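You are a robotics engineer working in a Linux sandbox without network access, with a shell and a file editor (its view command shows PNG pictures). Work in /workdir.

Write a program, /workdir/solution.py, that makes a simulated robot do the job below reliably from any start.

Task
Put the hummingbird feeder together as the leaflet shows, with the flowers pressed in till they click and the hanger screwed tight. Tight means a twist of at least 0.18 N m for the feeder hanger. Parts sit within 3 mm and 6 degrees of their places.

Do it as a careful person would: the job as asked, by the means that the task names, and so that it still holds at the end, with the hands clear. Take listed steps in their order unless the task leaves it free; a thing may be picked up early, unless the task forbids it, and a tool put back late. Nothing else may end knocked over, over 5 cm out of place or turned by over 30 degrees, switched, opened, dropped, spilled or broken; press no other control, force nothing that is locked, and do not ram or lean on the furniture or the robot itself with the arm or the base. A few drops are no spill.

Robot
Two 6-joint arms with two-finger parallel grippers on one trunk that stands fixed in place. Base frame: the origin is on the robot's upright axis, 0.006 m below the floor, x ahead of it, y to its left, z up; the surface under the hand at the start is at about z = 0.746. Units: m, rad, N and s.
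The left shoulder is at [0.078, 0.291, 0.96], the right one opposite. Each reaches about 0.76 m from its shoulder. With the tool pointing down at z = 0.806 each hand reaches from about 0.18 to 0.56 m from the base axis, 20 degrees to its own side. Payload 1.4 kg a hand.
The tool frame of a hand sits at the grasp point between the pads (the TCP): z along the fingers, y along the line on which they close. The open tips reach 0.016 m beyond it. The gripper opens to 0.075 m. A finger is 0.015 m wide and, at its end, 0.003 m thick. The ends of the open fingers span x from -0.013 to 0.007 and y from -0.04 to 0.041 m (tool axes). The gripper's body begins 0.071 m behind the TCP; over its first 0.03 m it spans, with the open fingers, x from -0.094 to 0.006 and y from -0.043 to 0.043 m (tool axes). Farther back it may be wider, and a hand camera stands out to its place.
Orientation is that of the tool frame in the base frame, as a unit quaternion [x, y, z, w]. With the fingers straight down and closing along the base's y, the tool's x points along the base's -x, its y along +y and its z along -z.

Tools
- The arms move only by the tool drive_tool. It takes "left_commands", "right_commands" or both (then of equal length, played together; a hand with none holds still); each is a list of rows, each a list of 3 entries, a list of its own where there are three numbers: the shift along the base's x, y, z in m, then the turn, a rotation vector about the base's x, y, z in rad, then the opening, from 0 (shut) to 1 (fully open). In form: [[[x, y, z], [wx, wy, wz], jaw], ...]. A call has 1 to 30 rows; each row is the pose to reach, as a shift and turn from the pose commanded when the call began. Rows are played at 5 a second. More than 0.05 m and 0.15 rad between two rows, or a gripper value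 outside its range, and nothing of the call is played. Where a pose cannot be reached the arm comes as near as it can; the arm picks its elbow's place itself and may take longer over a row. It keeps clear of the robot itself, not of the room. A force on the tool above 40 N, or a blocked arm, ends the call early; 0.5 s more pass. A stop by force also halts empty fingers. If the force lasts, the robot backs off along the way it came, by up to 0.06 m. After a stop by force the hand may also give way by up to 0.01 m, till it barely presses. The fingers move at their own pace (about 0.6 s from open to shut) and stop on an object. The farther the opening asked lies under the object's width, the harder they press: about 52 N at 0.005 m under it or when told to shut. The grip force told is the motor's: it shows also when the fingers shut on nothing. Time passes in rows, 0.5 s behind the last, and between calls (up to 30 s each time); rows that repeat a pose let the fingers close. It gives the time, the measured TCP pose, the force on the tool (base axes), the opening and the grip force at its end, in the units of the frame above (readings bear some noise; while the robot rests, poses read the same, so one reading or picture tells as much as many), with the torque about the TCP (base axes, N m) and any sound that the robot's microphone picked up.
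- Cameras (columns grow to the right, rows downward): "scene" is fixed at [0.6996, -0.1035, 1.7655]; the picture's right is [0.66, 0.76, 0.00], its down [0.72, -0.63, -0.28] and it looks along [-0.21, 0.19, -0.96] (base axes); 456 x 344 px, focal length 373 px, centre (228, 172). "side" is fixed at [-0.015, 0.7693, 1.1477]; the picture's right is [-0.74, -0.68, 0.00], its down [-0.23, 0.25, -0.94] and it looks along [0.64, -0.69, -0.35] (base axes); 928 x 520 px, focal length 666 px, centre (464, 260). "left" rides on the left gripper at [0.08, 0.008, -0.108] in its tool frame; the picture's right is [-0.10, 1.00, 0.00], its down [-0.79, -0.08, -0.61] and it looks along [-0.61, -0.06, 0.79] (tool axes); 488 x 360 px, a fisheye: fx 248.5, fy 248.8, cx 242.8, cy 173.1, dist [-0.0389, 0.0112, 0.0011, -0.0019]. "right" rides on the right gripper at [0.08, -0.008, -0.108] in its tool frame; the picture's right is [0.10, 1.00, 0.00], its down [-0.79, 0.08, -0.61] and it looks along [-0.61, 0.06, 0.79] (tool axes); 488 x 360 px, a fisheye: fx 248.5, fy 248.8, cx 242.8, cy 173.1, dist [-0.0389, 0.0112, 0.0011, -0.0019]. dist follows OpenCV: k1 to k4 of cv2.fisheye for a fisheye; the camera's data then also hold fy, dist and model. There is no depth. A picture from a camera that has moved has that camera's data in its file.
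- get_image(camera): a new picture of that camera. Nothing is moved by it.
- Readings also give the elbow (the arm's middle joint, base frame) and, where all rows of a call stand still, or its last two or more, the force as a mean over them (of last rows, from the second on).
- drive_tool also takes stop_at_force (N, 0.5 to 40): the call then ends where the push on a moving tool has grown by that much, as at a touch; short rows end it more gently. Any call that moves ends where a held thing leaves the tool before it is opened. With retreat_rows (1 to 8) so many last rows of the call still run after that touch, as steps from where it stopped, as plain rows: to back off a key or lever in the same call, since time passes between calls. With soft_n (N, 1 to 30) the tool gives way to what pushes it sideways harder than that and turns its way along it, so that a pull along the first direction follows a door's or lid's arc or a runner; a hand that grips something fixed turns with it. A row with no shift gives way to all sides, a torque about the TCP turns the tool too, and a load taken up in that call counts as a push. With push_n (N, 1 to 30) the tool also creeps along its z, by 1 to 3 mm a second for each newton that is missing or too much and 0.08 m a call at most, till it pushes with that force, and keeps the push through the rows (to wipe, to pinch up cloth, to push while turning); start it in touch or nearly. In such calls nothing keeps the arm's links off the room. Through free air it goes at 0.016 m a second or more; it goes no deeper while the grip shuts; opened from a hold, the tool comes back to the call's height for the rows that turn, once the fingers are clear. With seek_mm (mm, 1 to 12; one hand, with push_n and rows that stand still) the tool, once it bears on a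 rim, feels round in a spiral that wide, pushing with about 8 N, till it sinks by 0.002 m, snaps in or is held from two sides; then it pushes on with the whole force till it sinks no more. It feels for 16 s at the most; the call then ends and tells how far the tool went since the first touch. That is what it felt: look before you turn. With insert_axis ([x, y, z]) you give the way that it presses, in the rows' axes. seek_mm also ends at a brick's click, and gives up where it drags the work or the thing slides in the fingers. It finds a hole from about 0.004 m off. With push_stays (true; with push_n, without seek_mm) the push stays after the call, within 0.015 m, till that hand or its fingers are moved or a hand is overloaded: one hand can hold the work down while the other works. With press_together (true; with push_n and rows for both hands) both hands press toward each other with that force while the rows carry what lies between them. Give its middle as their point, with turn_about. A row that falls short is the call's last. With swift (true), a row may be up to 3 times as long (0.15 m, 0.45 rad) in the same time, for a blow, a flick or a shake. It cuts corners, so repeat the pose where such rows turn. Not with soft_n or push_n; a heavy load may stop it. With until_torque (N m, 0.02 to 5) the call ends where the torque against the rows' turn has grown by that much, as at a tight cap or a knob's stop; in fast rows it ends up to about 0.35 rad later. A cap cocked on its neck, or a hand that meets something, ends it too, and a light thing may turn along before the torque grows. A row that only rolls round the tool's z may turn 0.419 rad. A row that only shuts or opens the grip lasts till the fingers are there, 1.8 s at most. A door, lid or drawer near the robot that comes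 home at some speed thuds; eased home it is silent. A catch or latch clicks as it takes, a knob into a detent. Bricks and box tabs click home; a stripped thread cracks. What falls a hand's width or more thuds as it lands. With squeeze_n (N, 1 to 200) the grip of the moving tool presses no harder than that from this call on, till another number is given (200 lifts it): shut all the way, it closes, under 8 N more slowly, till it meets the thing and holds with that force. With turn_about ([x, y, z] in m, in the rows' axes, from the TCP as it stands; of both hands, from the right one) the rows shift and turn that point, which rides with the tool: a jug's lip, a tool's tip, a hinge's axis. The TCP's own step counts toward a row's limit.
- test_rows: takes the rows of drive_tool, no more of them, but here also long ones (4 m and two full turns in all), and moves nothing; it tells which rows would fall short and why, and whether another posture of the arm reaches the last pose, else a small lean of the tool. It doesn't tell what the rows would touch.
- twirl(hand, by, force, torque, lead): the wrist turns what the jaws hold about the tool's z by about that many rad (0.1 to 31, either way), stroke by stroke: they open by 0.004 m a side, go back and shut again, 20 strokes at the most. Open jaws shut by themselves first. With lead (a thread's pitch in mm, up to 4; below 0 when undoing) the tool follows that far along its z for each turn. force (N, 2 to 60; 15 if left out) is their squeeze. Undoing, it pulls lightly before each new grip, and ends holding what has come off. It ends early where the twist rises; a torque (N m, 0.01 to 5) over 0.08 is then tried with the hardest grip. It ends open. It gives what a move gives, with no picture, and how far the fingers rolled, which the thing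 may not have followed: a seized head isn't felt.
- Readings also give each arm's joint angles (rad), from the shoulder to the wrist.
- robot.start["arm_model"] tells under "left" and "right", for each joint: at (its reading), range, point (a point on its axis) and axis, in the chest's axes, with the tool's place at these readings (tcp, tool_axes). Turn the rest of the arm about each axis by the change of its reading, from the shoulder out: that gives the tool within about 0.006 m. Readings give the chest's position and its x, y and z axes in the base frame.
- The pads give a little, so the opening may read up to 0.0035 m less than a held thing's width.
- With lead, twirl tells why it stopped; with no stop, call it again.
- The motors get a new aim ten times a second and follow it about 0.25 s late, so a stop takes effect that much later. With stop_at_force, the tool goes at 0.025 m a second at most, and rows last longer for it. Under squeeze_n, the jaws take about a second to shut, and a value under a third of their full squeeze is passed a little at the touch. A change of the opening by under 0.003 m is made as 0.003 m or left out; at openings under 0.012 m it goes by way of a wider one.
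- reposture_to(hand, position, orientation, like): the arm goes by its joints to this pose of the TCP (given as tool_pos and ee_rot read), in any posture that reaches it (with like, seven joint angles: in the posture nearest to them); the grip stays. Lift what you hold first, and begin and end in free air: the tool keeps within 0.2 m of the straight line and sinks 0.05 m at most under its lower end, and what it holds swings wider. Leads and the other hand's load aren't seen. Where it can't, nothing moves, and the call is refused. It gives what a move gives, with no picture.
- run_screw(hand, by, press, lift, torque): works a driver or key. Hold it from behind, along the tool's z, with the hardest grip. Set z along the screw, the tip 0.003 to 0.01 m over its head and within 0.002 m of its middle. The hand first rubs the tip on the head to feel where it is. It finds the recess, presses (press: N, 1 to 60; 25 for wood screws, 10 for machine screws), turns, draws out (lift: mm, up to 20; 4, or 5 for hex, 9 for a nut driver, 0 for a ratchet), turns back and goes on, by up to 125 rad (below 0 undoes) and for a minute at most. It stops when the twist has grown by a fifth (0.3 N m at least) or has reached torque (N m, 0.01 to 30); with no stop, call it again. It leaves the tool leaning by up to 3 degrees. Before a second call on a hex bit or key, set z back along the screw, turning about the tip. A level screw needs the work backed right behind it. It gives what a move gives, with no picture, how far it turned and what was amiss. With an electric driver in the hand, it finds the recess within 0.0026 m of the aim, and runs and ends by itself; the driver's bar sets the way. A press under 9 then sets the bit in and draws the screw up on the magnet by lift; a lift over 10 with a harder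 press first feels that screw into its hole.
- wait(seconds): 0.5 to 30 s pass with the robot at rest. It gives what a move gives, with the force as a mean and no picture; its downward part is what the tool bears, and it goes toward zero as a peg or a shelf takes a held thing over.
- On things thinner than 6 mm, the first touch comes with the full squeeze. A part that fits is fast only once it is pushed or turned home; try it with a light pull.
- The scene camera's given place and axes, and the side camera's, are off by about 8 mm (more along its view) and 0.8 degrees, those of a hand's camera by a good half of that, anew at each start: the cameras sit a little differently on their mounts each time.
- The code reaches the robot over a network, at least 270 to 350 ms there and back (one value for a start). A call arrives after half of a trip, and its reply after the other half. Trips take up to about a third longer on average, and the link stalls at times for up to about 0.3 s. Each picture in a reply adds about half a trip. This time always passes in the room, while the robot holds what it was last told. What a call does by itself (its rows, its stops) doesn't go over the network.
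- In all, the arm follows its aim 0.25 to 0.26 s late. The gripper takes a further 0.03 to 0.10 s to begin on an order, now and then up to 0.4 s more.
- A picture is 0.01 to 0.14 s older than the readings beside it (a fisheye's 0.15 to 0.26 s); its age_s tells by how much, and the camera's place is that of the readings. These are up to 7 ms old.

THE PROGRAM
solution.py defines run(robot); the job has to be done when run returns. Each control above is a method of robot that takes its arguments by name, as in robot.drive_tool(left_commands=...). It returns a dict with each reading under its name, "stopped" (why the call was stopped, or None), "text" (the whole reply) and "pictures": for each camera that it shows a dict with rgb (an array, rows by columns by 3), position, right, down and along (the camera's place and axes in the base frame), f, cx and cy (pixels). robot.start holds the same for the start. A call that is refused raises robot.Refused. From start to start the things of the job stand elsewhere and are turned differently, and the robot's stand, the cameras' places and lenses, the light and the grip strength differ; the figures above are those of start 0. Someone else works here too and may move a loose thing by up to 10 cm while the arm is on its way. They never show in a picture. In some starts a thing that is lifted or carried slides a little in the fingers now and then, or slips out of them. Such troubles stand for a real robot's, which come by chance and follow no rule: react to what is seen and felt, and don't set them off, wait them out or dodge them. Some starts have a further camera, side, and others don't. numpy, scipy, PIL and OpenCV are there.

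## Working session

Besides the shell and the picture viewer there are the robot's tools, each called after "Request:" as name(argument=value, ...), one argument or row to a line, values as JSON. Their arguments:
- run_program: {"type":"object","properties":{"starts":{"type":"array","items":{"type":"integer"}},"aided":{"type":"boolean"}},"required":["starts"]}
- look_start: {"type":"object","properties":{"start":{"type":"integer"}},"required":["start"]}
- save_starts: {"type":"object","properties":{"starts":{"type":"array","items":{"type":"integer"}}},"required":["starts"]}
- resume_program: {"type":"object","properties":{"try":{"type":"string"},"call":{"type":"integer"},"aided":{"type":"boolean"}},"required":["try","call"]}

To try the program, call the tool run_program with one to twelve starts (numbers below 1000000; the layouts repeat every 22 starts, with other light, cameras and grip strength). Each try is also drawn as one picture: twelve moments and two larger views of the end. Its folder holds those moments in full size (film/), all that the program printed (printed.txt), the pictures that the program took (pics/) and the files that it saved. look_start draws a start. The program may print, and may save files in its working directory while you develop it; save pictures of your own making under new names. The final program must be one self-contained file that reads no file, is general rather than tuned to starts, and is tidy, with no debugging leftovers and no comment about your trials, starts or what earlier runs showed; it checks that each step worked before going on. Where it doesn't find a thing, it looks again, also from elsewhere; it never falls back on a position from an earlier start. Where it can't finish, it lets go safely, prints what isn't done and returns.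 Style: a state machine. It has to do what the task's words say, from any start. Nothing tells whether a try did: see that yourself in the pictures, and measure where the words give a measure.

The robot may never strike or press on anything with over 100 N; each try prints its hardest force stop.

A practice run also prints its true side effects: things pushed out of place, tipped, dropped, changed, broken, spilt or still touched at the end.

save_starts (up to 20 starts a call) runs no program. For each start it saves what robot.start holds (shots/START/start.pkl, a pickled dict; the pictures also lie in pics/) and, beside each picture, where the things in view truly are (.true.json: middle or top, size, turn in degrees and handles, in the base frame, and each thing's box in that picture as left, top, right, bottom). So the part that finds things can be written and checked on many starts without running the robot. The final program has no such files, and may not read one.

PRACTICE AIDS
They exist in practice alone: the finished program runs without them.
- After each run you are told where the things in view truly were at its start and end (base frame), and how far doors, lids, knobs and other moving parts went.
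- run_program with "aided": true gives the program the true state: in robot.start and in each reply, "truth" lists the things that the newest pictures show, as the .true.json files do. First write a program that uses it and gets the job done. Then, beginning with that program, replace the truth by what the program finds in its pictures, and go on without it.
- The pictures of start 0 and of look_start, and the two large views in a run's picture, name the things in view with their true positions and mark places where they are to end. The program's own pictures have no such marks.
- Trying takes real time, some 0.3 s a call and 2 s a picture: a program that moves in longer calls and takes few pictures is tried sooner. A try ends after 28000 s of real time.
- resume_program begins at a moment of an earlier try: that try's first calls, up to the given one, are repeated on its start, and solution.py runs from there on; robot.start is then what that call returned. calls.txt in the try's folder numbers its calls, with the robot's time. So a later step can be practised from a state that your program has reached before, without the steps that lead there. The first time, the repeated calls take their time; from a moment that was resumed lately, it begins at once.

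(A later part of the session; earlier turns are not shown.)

```bash
cd /workdir && ls -la . src dev && wc -l src/*.py dev/*.py
```

```text
.:
total 108
drwxr-xr-x  8 agent agent  4096 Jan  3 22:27 .
drwxr-xr-x 22 root  root   4096 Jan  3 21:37 ..
drwxr-xr-x  2 agent agent  4096 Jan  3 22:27 dev
drwxr-xr-x  2 agent agent  4096 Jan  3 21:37 pics
drwxr-xr-x 18 agent agent  4096 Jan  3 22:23 runs
drwxr-xr-x 42 agent agent  4096 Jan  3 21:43 shots
-rw-r--r--  1 agent agent 73172 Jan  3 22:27 solution.py
drwxr-xr-x  2 agent agent  4096 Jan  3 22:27 src
drwxr-xr-x  3 agent agent  4096 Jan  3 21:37 start0

dev:
total 19864
drwxr-xr-x 2 agent agent    4096 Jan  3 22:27 .
drwxr-xr-x 8 agent agent    4096 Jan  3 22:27 ..
-rw-r--r-- 1 agent agent 1161529 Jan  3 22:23 a.png
-rw-r--r-- 1 agent agent 2995114 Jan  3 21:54 a1.png
-rw-r--r-- 1 agent agent 3016600 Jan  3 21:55 a11.png
-rw-r--r-- 1 agent agent 3009289 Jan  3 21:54 a16.png
-rw-r--r-- 1 agent agent 3143770 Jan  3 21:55 a21.png
-rw-r--r-- 1 agent agent     524 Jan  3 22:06 aid.py
-rw-r--r-- 1 agent agent 2523520 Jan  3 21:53 b.png
-rw-r--r-- 1 agent agent    3432 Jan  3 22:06 c_shapes_old.py
-rw-r--r-- 1 agent agent    1230 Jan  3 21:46 common.py
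-rw-r--r-- 1 agent agent    1884 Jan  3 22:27 fake.py
-rw-r--r-- 1 agent agent    3611 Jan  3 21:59 fing.py
-rw-r--r-- 1 agent agent     743 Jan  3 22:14 fr.py
-rw-r--r-- 1 agent agent     911 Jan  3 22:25 fr2.py
-rw-r--r-- 1 agent agent    2973 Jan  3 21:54 id1.py
-rw-r--r-- 1 agent agent   66505 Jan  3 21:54 id1_1.pkl
-rw-r--r-- 1 agent agent   66499 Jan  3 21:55 id1_11.pkl
-rw-r--r-- 1 agent agent   66501 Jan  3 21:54 id1_16.pkl
-rw-r--r-- 1 agent agent   66500 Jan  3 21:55 id1_21.pkl
-rw-r--r-- 1 agent agent    1307 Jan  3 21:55 id2.py
-rw-r--r-- 1 agent agent 2005190 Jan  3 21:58 id3.pkl
-rw-r--r-- 1 agent agent    4028 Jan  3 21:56 id3.py
-rw-r--r-- 1 agent agent     914 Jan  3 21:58 id4.py
-rw-r--r-- 1 agent agent    3111 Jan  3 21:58 id5.py
-rw-r--r-- 1 agent agent 2044442 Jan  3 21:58 id5_q.pkl
-rw-r--r-- 1 agent agent     233 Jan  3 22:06 lib.py
-rwxr-xr-x 1 agent agent     224 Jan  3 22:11 mk.sh
-rw-r--r-- 1 agent agent    1136 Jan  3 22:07 o1.txt
-rw-r--r-- 1 agent agent    1791 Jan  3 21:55 o2.txt
-rw-r--r-- 1 agent agent     331 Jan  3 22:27 prof.py
-rw-r--r-- 1 agent agent    1443 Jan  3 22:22 rec.py
-rw-r--r-- 1 agent agent    2700 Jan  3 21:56 shapes_p.py
-rw-r--r-- 1 agent agent     653 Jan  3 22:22 show.py
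-rw-r--r-- 1 agent agent    1438 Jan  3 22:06 t_world.py
-rw-r--r-- 1 agent agent    1260 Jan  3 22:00 trk.py
-rw-r--r-- 1 agent agent     208 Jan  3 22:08 v1.py
-rw-r--r-- 1 agent agent     990 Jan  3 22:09 v2.py
-rw-r--r-- 1 agent agent     510 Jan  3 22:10 v3.py
-rw-r--r-- 1 agent agent     774 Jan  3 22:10 v4.py
-rw-r--r-- 1 agent agent    3513 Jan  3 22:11 x1.py
-rw-r--r-- 1 agent agent    1530 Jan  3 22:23 x2.py
-rw-r--r-- 1 agent agent    4709 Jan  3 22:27 x3.py
-rw-r--r-- 1 agent agent    1862 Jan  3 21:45 x_base.py
-rw-r--r-- 1 agent agent    6608 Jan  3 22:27 xlib.py

src:
total 80
drwxr-xr-x 2 agent agent  4096 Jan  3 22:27 .
drwxr-xr-x 8 agent agent  4096 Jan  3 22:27 ..
-rw-r--r-- 1 agent agent  6555 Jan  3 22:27 a_geometry.py
-rw-r--r-- 1 agent agent  4740 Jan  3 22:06 b_picture.py
-rw-r--r-- 1 agent agent 10608 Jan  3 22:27 c_shapes.py
-rw-r--r-- 1 agent agent  4856 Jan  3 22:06 d_fit.py
-rw-r--r-- 1 agent agent 15543 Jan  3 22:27 e_world.py
-rw-r--r-- 1 agent agent  2733 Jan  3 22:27 f_relief.py
-rw-r--r-- 1 agent agent  6959 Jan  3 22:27 g_plan.py
-rw-r--r-- 1 agent agent  7894 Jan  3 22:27 h_rig.py
   176 src/a_geometry.py
   102 src/b_picture.py
   217 src/c_shapes.py
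    97 src/d_fit.py
   323 src/e_world.py
    54 src/f_relief.py
   133 src/g_plan.py
   163 src/h_rig.py
     9 dev/aid.py
    67 dev/c_shapes_old.py
    18 dev/common.py
    34 dev/fake.py
    61 dev/fing.py
    13 dev/fr.py
    17 dev/fr2.py
    61 dev/id1.py
    22 dev/id2.py
    64 dev/id3.py
    20 dev/id4.py
    51 dev/id5.py
     5 dev/lib.py
     7 dev/prof.py
    32 dev/rec.py
    38 dev/shapes_p.py
    13 dev/show.py
    20 dev/t_world.py
    17 dev/trk.py
     4 dev/v1.py
    15 dev/v2.py
    10 dev/v3.py
    13 dev/v4.py
    52 dev/x1.py
    30 dev/x2.py
    65 dev/x3.py
    34 dev/x_base.py
    95 dev/xlib.py
  2152 total
```

```bash
cd /workdir && cat src/a_geometry.py src/b_picture.py src/c_shapes.py
```

```text
from collections import namedtuple
from functools import cached_property, lru_cache

import cv2
import numpy as np
from scipy.spatial import ConvexHull
from scipy.spatial.transform import Rotation

# ---------------------------------------------------------------------------
# Poses (4 x 4 matrices, base frame unless the name says otherwise)
# ---------------------------------------------------------------------------
MM = 1e-3
DEG = np.pi / 180
EX, EY, EZ = np.eye(3)
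HANDS = ("left", "right")
OTHER = {"left": "right", "right": "left"}
norm = np.linalg.norm


def unit(v):
    v = np.asarray(v, float)
    return v / np.maximum(norm(v, axis=-1, keepdims=True), 1e-12)


def skew(v):
    return np.array([[0, -v[2], v[1]], [v[2], 0, -v[0]], [-v[1], v[0], 0]], float)


def rot(v):
    """Rotation matrix of a rotation vector."""
    angle = norm(v)
    if angle < 1e-12:
        return np.eye(3)
    k = skew(v) / angle
    return np.eye(3) + np.sin(angle) * k + (1 - np.cos(angle)) * k @ k


def rotvec(matrix):
    return Rotation.from_matrix(matrix[:3, :3]).as_rotvec()


def pose(position=(0, 0, 0), axes=None):
    out = np.eye(4)
    out[:3, 3] = position
    if axes is not None:
        out[:3, :3] = axes
    return out


def inv(t):
    return pose(-t[:3, :3].T @ t[:3, 3], t[:3, :3].T)


def apply(t, points):
    return np.asarray(points, float) @ t[:3, :3].T + t[:3, 3]


def moved(t, step):
    """The pose shifted by step[:3] and, if given, turned about its origin by step[3:]."""
    step = np.asarray(step, float)
    return pose(t[:3, 3] + step[:3], rot(step[3:]) @ t[:3, :3] if len(step) > 3 else t[:3, :3])


def step_to(a, b):
    """The step for which moved(a, step) is b."""
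    return np.r_[b[:3, 3] - a[:3, 3], rotvec(b[:3, :3] @ a[:3, :3].T)]


def turned(t, turn, centre):
    """The pose turned about a point."""
    r = rot(turn)
    return pose(centre - r @ centre, r) @ t


def turn_onto(a, b):
    """Shortest rotation vector that takes direction a to direction b."""
    a, b = unit(a), unit(b)
    axis = np.cross(a, b)
    if norm(axis) < 1e-9 and a @ b < 0:
        return np.pi * unit(np.cross(a, EX if abs(a[0]) < 0.9 else EY))
    return unit(axis) * np.arctan2(norm(axis), a @ b)


def angle_between(a, b):
    return norm(turn_onto(a, b))


def tilt_of(t):
    return np.arccos(np.clip(t[2, 2], -1, 1))


def wrap(angle, period=2 * np.pi):
    return (angle + period / 2) % period - period / 2


def distance_to_line(points, a, b):
    """Distance of points from the stretch between a and b."""
    share = np.clip((points - a) @ (b - a) / max((b - a) @ (b - a), 1e-12), 0, 1)
    return norm(points - a - share[..., None] * (b - a), axis=-1)


@lru_cache(maxsize=4096)
def tool_axes(yaw, pitch):
    """Fingers down, tipped forward by pitch (the camera goes under), heading along yaw."""
    return rot(EZ * yaw) @ rot(-EY * pitch) @ np.diag([-1.0, 1.0, -1.0])


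# ---------------------------------------------------------------------------
# Arm kinematics
# ---------------------------------------------------------------------------
class Kinematics:
    """Forward and closed-form inverse kinematics of one arm."""

    USED = [0, 1, 3, 4, 5, 6]
    ZERO = np.array([0, 0, np.pi / 2, 0, np.pi / 2, 0])    # upper arm up, the rest straight ahead

    def __init__(self, start, hand):
        model = start["arm_model"][hand]
        chest = np.array(start["chest position"], float)
        self.range = np.array(model["range"])[self.USED]
        self.zero = np.array(model["at"])[self.USED]
        self.points = np.array(model["point"])[self.USED] + chest
        self.axes = unit(np.array(model["axis"])[self.USED])
        axes = Rotation.from_matrix(np.array(model["tool_axes"]).T).as_matrix()
        self.tool = pose(np.array(model["tcp"]) + chest, axes)
        tool, points, axes = self.chain(self.ZERO)
        self.zero, self.points, self.axes = self.ZERO, points, np.round(axes)
        self.tool = pose(tool[:3, 3], np.round(tool[:3, :3]))
        self.base = points[0]
        self.wrist = apply(inv(self.tool), [points[4, 0], points[3, 1], points[3, 2]])

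    def chain(self, q):
        """The tool's pose, and a point on and the direction of each joint's axis."""
        r, t = np.eye(3), np.zeros(3)
        points, axes = np.empty((6, 3)), np.empty((6, 3))
        for i in range(6):
            points[i], axes[i] = r @ self.points[i] + t, r @ self.axes[i]
            r = r @ rot(self.axes[i] * (q[i] - self.zero[i]))
            t = points[i] - r @ self.points[i]
        return pose(t, r) @ self.tool, points, axes

    def jacobian(self, q):
        tool, points, axes = self.chain(q)
        return np.vstack([np.cross(axes, tool[:3, 3] - points).T, axes.T])

    def solve(self, tools, offsets=0.0):
        """Joint angles for (..., 4, 4) tool poses, and the least room (rad) to any limit."""
        p = self.points
        x, z = tools[..., :3, 0], tools[..., :3, 2]
        wrist = tools[..., :3, 3] + tools[..., :3, :3] @ self.wrist - [p[0, 0], p[0, 1], p[1, 2]]
        yaw = np.arctan2(wrist[..., 1], wrist[..., 0])
        ahead = np.stack([np.cos(yaw), np.sin(yaw), 0 * yaw], -1)
        aside = np.stack([-np.sin(yaw), np.cos(yaw), 0 * yaw], -1)
        pitch = np.arctan2(-z[..., 2], (z * ahead).sum(-1))
        swing = np.arcsin(np.clip((z * aside).sum(-1), -1, 1))
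        under = -ahead * np.sin(pitch)[..., None] - EZ * np.cos(pitch)[..., None]
        roll = np.arctan2((np.cross(under, x) * z).sum(-1), (under * x).sum(-1))
        link = p[4, 0] - p[3, 0]
        r = np.hypot(wrist[..., 0], wrist[..., 1]) - (p[1, 0] - p[0, 0]) - link * np.cos(pitch)
        h = wrist[..., 2] + link * np.sin(pitch)
        upper, fore, span = norm(p[2] - p[1]), norm(p[3] - p[2]), np.hypot(r, h)
        bend = np.arccos(np.clip((span**2 - upper**2 - fore**2) / (2 * upper * fore), -1, 1))
        lean = np.arctan2(r, h) - np.arctan2(fore * np.sin(bend), upper + fore * np.cos(bend))
        elbow = bend - np.arctan2(p[3, 0] - p[2, 0], p[3, 2] - p[2, 2])
        q = np.stack([yaw, lean, elbow, pitch - lean - elbow, swing, roll], -1)
        q = q * self.axes.sum(1) + self.ZERO - offsets
        room = np.minimum(q - self.range[:, 0], self.range[:, 1] - q).min(-1)
        return q, np.minimum(room, bend - 0.2 - 10 * np.maximum(span - upper - fore, 0))

    def bearing(self, point):
        return np.arctan2(point[1] - self.base[1], point[0] - self.base[0])

    def distance(self, point):
        return norm(np.asarray(point)[..., :2] - self.base[:2], axis=-1)


# ---------------------------------------------------------------------------
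# Pictures
# ---------------------------------------------------------------------------
RED, YELLOW, GREEN, DARK = range(4)


def sample(image, px):
    """Bilinear lookup of a one-channel picture at (..., 2) pixel positions."""
    h, w = image.shape
    u, v = np.clip(px[..., 0], 0, w - 1.001), np.clip(px[..., 1], 0, h - 1.001)
    i, j = v.astype(int), u.astype(int)
    a, b = v - i, u - j
    return ((1 - a) * ((1 - b) * image[i, j] + b * image[i, j + 1])
            + a * ((1 - b) * image[i + 1, j] + b * image[i + 1, j + 1]))


class Picture:
    """A white-balanced picture with its lens model, colour scores and colour masks."""

    def __init__(self, name, data):
        self.name = name
        self.focal = np.array([data["f"], data.get("fy", data["f"])])
        self.centre = np.array([data["cx"], data["cy"]])
        self.dist = np.array(data["dist"]) if data.get("model") == "fisheye" else None
        axes = np.array([data["right"], data["down"], data["along"]]).T
        self.given = pose(data["position"], Rotation.from_matrix(axes).as_matrix())
        self.pose = self.given
        rgb = cv2.GaussianBlur(np.asarray(data["rgb"], np.float32), (0, 0), 0.6)
        self.size = np.array(rgb.shape[1::-1])
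        self.rgb = rgb / self.cast(rgb)
        r, g, b = np.moveaxis(self.rgb, -1, 0)
        level = self.rgb.max(-1) + 12
        self.score = [r - g, np.minimum(r, g) - b, g - r, -60 * np.log(self.rgb.mean(-1) + 60)]
        self.mask = [(r - g > 0.36 * level) & (g - b < 0.3 * (r - b)),
                     (r - b > 0.42 * level) & (g - b > 0.42 * (r - b)) & (r > 0.95 * g),
                     (g - r > 0.16 * level) & (g - b > 0.1 * level)]

    @staticmethod
    def cast(rgb):
        """The colour of the nearly grey surfaces."""
        px = rgb[::4, ::4].reshape(-1, 3)
        px = px[(px.min(1) > 45) & (px.max(1) < 245)]
        px = px / px.mean(1, keepdims=True)
        cast = np.ones(3, np.float32)
        for spread in (0.25, 0.1, 0.05):
            near = px[np.abs(px - cast).max(1) < spread]
            if len(near) > 200:
                cast = np.median(near, 0)
        return cast

    def distort(self, angle):
        return angle * np.polyval(np.r_[self.dist[::-1], 1], angle**2)

    def project(self, points):
        """Pixels of points given in the camera's frame."""
        xy, z = points[..., :2], points[..., 2:]
        if self.dist is None:
            return xy / np.maximum(z, 1e-3) * self.focal + self.centre
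        r = np.maximum(norm(xy, axis=-1, keepdims=True), 1e-12)
        return xy / r * self.distort(np.minimum(np.arctan2(r, z), 1.5)) * self.focal + self.centre

    def rays(self, px):
        """Unit directions of pixels, in the camera's frame."""
        xy = (np.asarray(px, float) - self.centre) / self.focal
        if self.dist is None:
            return unit(np.concatenate([xy, np.ones_like(xy[..., :1])], -1))
        angle = r = norm(xy, axis=-1, keepdims=True)
        for _ in range(5):
            angle = angle + r - self.distort(angle)
        return np.concatenate([unit(xy) * np.sin(angle), np.cos(angle)], -1)

    def pixels(self, points):
        return self.project(apply(inv(self.pose), points))

    def on_level(self, px, z):
        """Where the pixels' rays meet the level plane at height z."""
        d = self.rays(px) @ self.pose[:3, :3].T
        return self.pose[:3, 3] + d * (z - self.pose[2, 3]) / np.minimum(d[..., 2:], -1e-3)

    def shows(self, px):
        """Which pixels lie in the picture."""
        inside = ((px > 2) & (px < self.size - 3)).all(-1)
        if self.dist is not None:
            inside &= norm((px - self.centre) / self.focal, axis=-1) < 1.0
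        return inside

    def edges(self, px, normals, colours, reach):
        """Offset along each outward normal to where its colour falls off, and how steeply."""
        steps = np.arange(-reach - 1, reach + 1.01, 0.5)
        lines = px[:, None] + steps[:, None] * normals[:, None]
        profile = np.zeros(lines.shape[:2])
        for colour in np.unique(colours):
            profile[colours == colour] = sample(self.score[colour], lines[colours == colour])
        fall, steps = profile[:, :-2] - profile[:, 2:], steps[1:-1]
        peaks = (fall[:, 1:-1] >= fall[:, :-2]) & (fall[:, 1:-1] >= fall[:, 2:])
        best = (fall[:, 1:-1] * peaks * (1 - 0.4 * (steps[1:-1] / reach)**2)).argmax(1)
        rows = np.arange(len(px))
        a, b, c = fall[rows, best], fall[rows, best + 1], fall[rows, best + 2]
        offset = steps[best + 1] + 0.25 * np.clip((c - a) / np.maximum(2 * b - a - c, 1e-6), -1, 1)
        return offset, b * peaks[rows, best]


# ---------------------------------------------------------------------------
# Shapes (a part's origin is the middle of its underside, its z is its axis)
# ---------------------------------------------------------------------------
def circle(radius, z, count=24, centre=(0, 0)):
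    """Points on a level circle that is given in mm."""
    a = np.arange(count) * 2 * np.pi / count
    return np.stack([centre[0] + radius * np.cos(a), centre[1] + radius * np.sin(a), z + 0 * a], 1) * MM


def lathe(profile, count=24, centre=(0, 0)):
    """Corners of a turned solid, from (radius, height) pairs in mm."""
    return np.vstack([circle(r, z, count, centre) for r, z in profile])


def box(xs, ys, zs):
    """Corners of a box whose spans are given in mm."""
    return np.array([[x, y, z] for x in xs for y in ys for z in zs]) * MM


def bar(a, b, radius):
    """Corners of a round bar between two points; the radius is in mm."""
    end = circle(radius, 0, 8) @ rot(turn_onto(EZ, b - a)).T
    return np.vstack([a + end, b + end])


def along(corners, spacing):
    """Evenly spaced points on a closed polygon, and the direction there."""
    sides = np.roll(corners, -1, 0) - corners
    ends = np.cumsum(norm(sides, axis=1))
    count = int(np.clip(ends[-1] / spacing, 8, 120))
    at = (np.arange(count) + 0.5) * ends[-1] / count
    side = np.searchsorted(ends, at)
    direction = unit(sides[side])
    return corners[side] + sides[side] - direction * (ends[side] - at)[:, None], direction


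class Hull:
    """A convex solid, for lines of sight and clearances."""

    def __init__(self, corners):
        self.corners = corners
        self.planes = np.unique(ConvexHull(corners).equations.round(6), axis=0)
        self.centre = (corners.max(0) + corners.min(0)) / 2
        self.radius = norm(corners - self.centre, axis=1).max()

    def heights(self, points):
        return points @ self.planes[:, :3].T + self.planes[:, 3]

    def distance(self, points):
        return self.heights(points).max(-1)

    def skin(self, spacing):
        """Its corners, and points on its edges about that far apart."""
        faces = self.corners[ConvexHull(self.corners).simplices]
        points = np.linspace(faces, np.roll(faces, 1, 1), 16).reshape(-1, 3)
        return np.vstack([self.corners, points[np.unique(points // spacing, axis=0, return_index=True)[1]]])

    def hides(self, eye, points, margin):
        """Which points lie behind the solid, grown by the margin, as seen from the eye."""
        a, b = self.heights(eye) - margin, self.heights(points) - margin
        share = a / np.where(a == b, 1e-12, a - b)
        enter = np.where(a > 0, np.where(b > 0, 2, share), 0).max(-1)
        leave = np.where((a <= 0) & (b > 0), share, 1).min(-1)
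        return enter < leave


class Shape:
    """A kind of part: how it looks, what room it takes and how it can rest on the table.

    lit and shaded: (colour, corners) of convex solids; from above, the lit ones stand out
    against the shaded ones.  wires: (colour, closed polygon, radius).  holes: (colour, rim,
    +1 in an upper face or -1 in a lower one).  bulk: corners of the solids that block the view.
    brim: points on its thin outer pieces.
    fold: how often the look repeats in a turn (0: round).  rests: tilts at which it can lie.
    """

    def __init__(self, name, colour, fold, rests, bulk, lit, shaded=(), wires=(), holes=(),
                 brim=np.zeros((0, 3))):
        self.name, self.colour, self.fold = name, colour, fold
        self.rests = [tilt * DEG for tilt in rests]
        self.lit, self.shaded, self.wires, self.holes = list(lit), list(shaded), wires, holes
        self.hulls = [Hull(corners) for corners in bulk]
        self.screens = self.hulls + ([Hull(brim)] if shaded else [])
        self.points = np.vstack(bulk + [brim])
        self.radius, self.height = norm(self.points[:, :2], axis=1).max(), self.points[:, 2].max()
        self.middle = EZ * self.height / 2
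        self.drums = [(norm(c[:, :2], axis=1).max(), c[:, 2].min(), c[:, 2].max()) for c in bulk + [brim] if len(c)]

    def outline(self, eye, focal):
        """Outline points seen from the eye, their outward directions and their colours."""
        view = rot(turn_onto(EZ, self.middle - eye))
        pixel = norm(self.middle - eye) / focal

        def flat(points):
            p = (points - eye) @ view
            return p[:, :2] / np.maximum(p[:, 2:], 1e-3)

        def rim(corners, spacing):
            points, tangent = along(corners, spacing * pixel)
            return points, unit(np.cross(tangent, points - eye))

        pieces, areas = [], []
        for i, (colour, corners) in enumerate(self.lit + self.shaded):
            layer = 1 if i < len(self.lit) or eye[2] < self.height else 0
            xy = flat(corners)
            order = cv2.convexHull(xy.astype(np.float32), returnPoints=False)[:, 0]
            areas.append((colour, layer, xy[order]))
            pieces.append(rim(corners[order], 2) + (colour, layer))
        for colour, corners, radius in self.wires:
            points, out = rim(corners, 3)
            pieces += [(points + s * radius * out, s * out, colour, 1) for s in (1, -1)]
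        for colour, corners, side in self.holes:
            if side * unit(eye - corners[0])[2] > 0.2:
                pieces.append(rim(corners[::side], 1.5) + (colour, 2))
        points, out = (np.vstack([p[i] for p in pieces]) for i in (0, 1))
        colours, layers = (np.concatenate([np.full(len(p[0]), p[i]) for p in pieces]) for i in (2, 3))
        beside = points + 1.5 * pixel * out
        probes = np.stack([flat(beside), flat(points - 2.5 * pixel * out)])
        keep = np.ones(len(points), bool)
        for colour, layer, polygon in areas:
            inward = (np.roll(polygon, -1, 0) - polygon)[:, ::-1] * [-1, 1]
            outer, inner = (probes @ inward.T >= (polygon * inward).sum(1)).all(-1)
            keep &= ~((colours == colour) & ((outer & (layers <= layer)) | (inner & (layers < layer))))
        for hull in self.hulls:
            keep &= ~hull.hides(eye, beside, -0.8 * MM)
        return points[keep], out[keep], colours[keep]

    def resting(self, xy, table, tilt, heading=0.0):
        """The pose in which it lies on the table with its middle over xy."""
        axes = rot(EZ * heading) @ rot(EX * tilt)
        origin = np.asarray(xy)[:2] - (axes @ self.middle)[:2]
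        return pose(np.r_[origin, table - (self.points @ axes[2]).min()], axes)


PERCH_RADIUS, PERCH_Z = 90, 21
PORTS = circle(45, 11, 5)
EYE = circle(10.5, 0)[:, [0, 2, 1]] + EZ * 61.5 * MM
PETAL = [(5.1 * np.cos(a * DEG), 21.5 + 1.5 * np.sin(a * DEG)) for a in (-65, -30, 0, 30, 65)]

DISH = Shape(
    "dish", RED, 4, [0],
    bulk=[lathe([(57, 0), (68, 30)], 48), lathe([(5, 30), (5, 69)], 12), lathe([(2.5, 69), (2.5, 81)], 8)],
    lit=[(YELLOW, lathe([(2.4, 69), (2.4, 80), (1.5, 81)], 12))]
    + [(RED, bar(0.74 * end, end, 2.3)) for end in circle(PERCH_RADIUS, PERCH_Z, 4)],
    wires=[(RED, circle(PERCH_RADIUS, PERCH_Z), 2.6 * MM)],
    brim=lathe([(PERCH_RADIUS + 3, PERCH_Z), (PERCH_RADIUS, PERCH_Z + 3)], 96))
COVER = Shape(
    "cover", RED, 5, [0],
    bulk=[lathe([(62, 0), (68, 8), (68, 11), (55, 11), (42, 11), (28, 11)], 48), lathe([(15, 11), (15, 31)])],
    lit=[(RED, lathe([(68, 9), (68, 11)], 72)), (RED, lathe([(15, 11), (15, 31)]))],
    holes=[(RED, port + circle(4.0, 0, 16), 1) for port in PORTS] + [(RED, circle(5.3, 31, 16), 1)])
FLOWER = Shape(
    "flower", YELLOW, 5, [0, 180, 73],
    bulk=[lathe([(4, 0), (4, 10.5)], 12), lathe([(9, 10.5), (9, 21)], 12)],
    lit=[(YELLOW, lathe(PETAL, 16, c / MM)) for c in circle(7.2, 0, 5)],
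    shaded=[(YELLOW, lathe([(3.2, 0), (4, 1), (4, 10.5)], 16)), (YELLOW, lathe([(9, 10.5), (9, 21)]))],
    holes=[(YELLOW, circle(2.2, 22, 10), 1)], brim=lathe([(12, 21), (12, 23)]))
GUARD = Shape(
    "ant guard", GREEN, 0, [0, 180, 90],
    bulk=[lathe([(24, 0), (24, 16), (12, 16)], 32)],
    lit=[(GREEN, lathe([(23.8, 0.5), (23.8, 16)], 40))],
    holes=[(GREEN, circle(5.3, 16, 16), 1), (GREEN, circle(5.3, 0, 16), -1)])
HANGER = Shape(
    "hanger", YELLOW, 2, [0, 102],
    bulk=[lathe([(14, 0), (14, 17)]), lathe([(2.5, 17), (2.5, 34), (2.5, 50)], 8)],
    lit=[(YELLOW, lathe([(13.2, 0), (13.8, 0.7), (13.8, 16.3), (13.2, 17)], 32)),
         (YELLOW, lathe([(2.5, 17), (2.5, 51)], 12))],
    wires=[(YELLOW, EYE, 2 * MM)], holes=[(YELLOW, circle(3, 0, 12), -1)],
    brim=np.vstack([EYE * 1.19 - EZ * 11.7 * MM + EY * y * MM for y in (-2, 2)]))


class Gripper:
    """The gripper's solids and its fingers' outline in the tool frame, at one opening."""

    name, fold, middle = "gripper", 0, np.zeros(3)
    EDGE = np.array([[-58, 0.8, -46.5], [-16.2, 0.2, 1.7], [-3.7, 0.1, 14.9], [6.2, 0.3, 15.8],
                     [6.8, 2.7, 15.5], [6.6, 7.6, -11.5], [6.3, 23.0, -47.7]]) * MM
    TIP = np.array([[7, 0, 16], [7, 2.7, 16], [-3, 0, 16], [-3, 2.7, 16],
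                    [7, 0, -11.5], [7, 7.6, -11.5], [-28, 0, -11.5], [-24, 7.6, -11.5]]) * MM
    ROOT = np.vstack([TIP[4:], box((7, -60), (0, 24), (-48,)), box((7, -82), (0, 24), (-58, -72))])
    BODY = [Hull(box((-94, 6), (-52, 52), (-71, -110))),
            Hull(lathe([(32, -110), (32, -200)], 12, (-44, 0))),
            Hull(bar(np.array([-20, 0, -118]) * MM, np.array([87, 0, -118]) * MM, 6)),
            Hull(np.vstack([box((71, 103), (-20, 20), (-118,)), box((87,), (-20, 20), (-102, -134))]))]

    def __init__(self, width):
        self.width = width
        self.fingers = [Hull((corners + EY * width / 2) * [1, side, 1])
                        for corners in (self.TIP, self.ROOT) for side in (1, -1)]
        self.hulls = self.fingers + self.BODY

    @cached_property
    def points(self):
        """Points on its surface, closest together at the fingertips."""
        return np.vstack([hull.skin((4 if i < 2 else 14) * MM) for i, hull in enumerate(self.hulls)])

    def outline(self, eye, focal):
        points, out = [], []
        for side in (1, -1):
            edge = (self.EDGE + EY * self.width / 2) * [1, side, 1]
            for a, b, count in zip(edge, edge[1:], (7, 8, 4, 2, 9, 10)):
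                p = np.linspace(a, b, count + 2)[1:-1]
                points.append(p)
                out.append(side * unit(np.cross(b - a, p - eye)))
        points = np.vstack(points)
        return points, np.vstack(out), np.full(len(points), DARK)


@lru_cache(maxsize=None)
def gripper_by_tenths(tenths):
    return Gripper(tenths * 0.1 * MM)


def gripper_at(width):
    return gripper_by_tenths(round(width / (0.1 * MM)))
```

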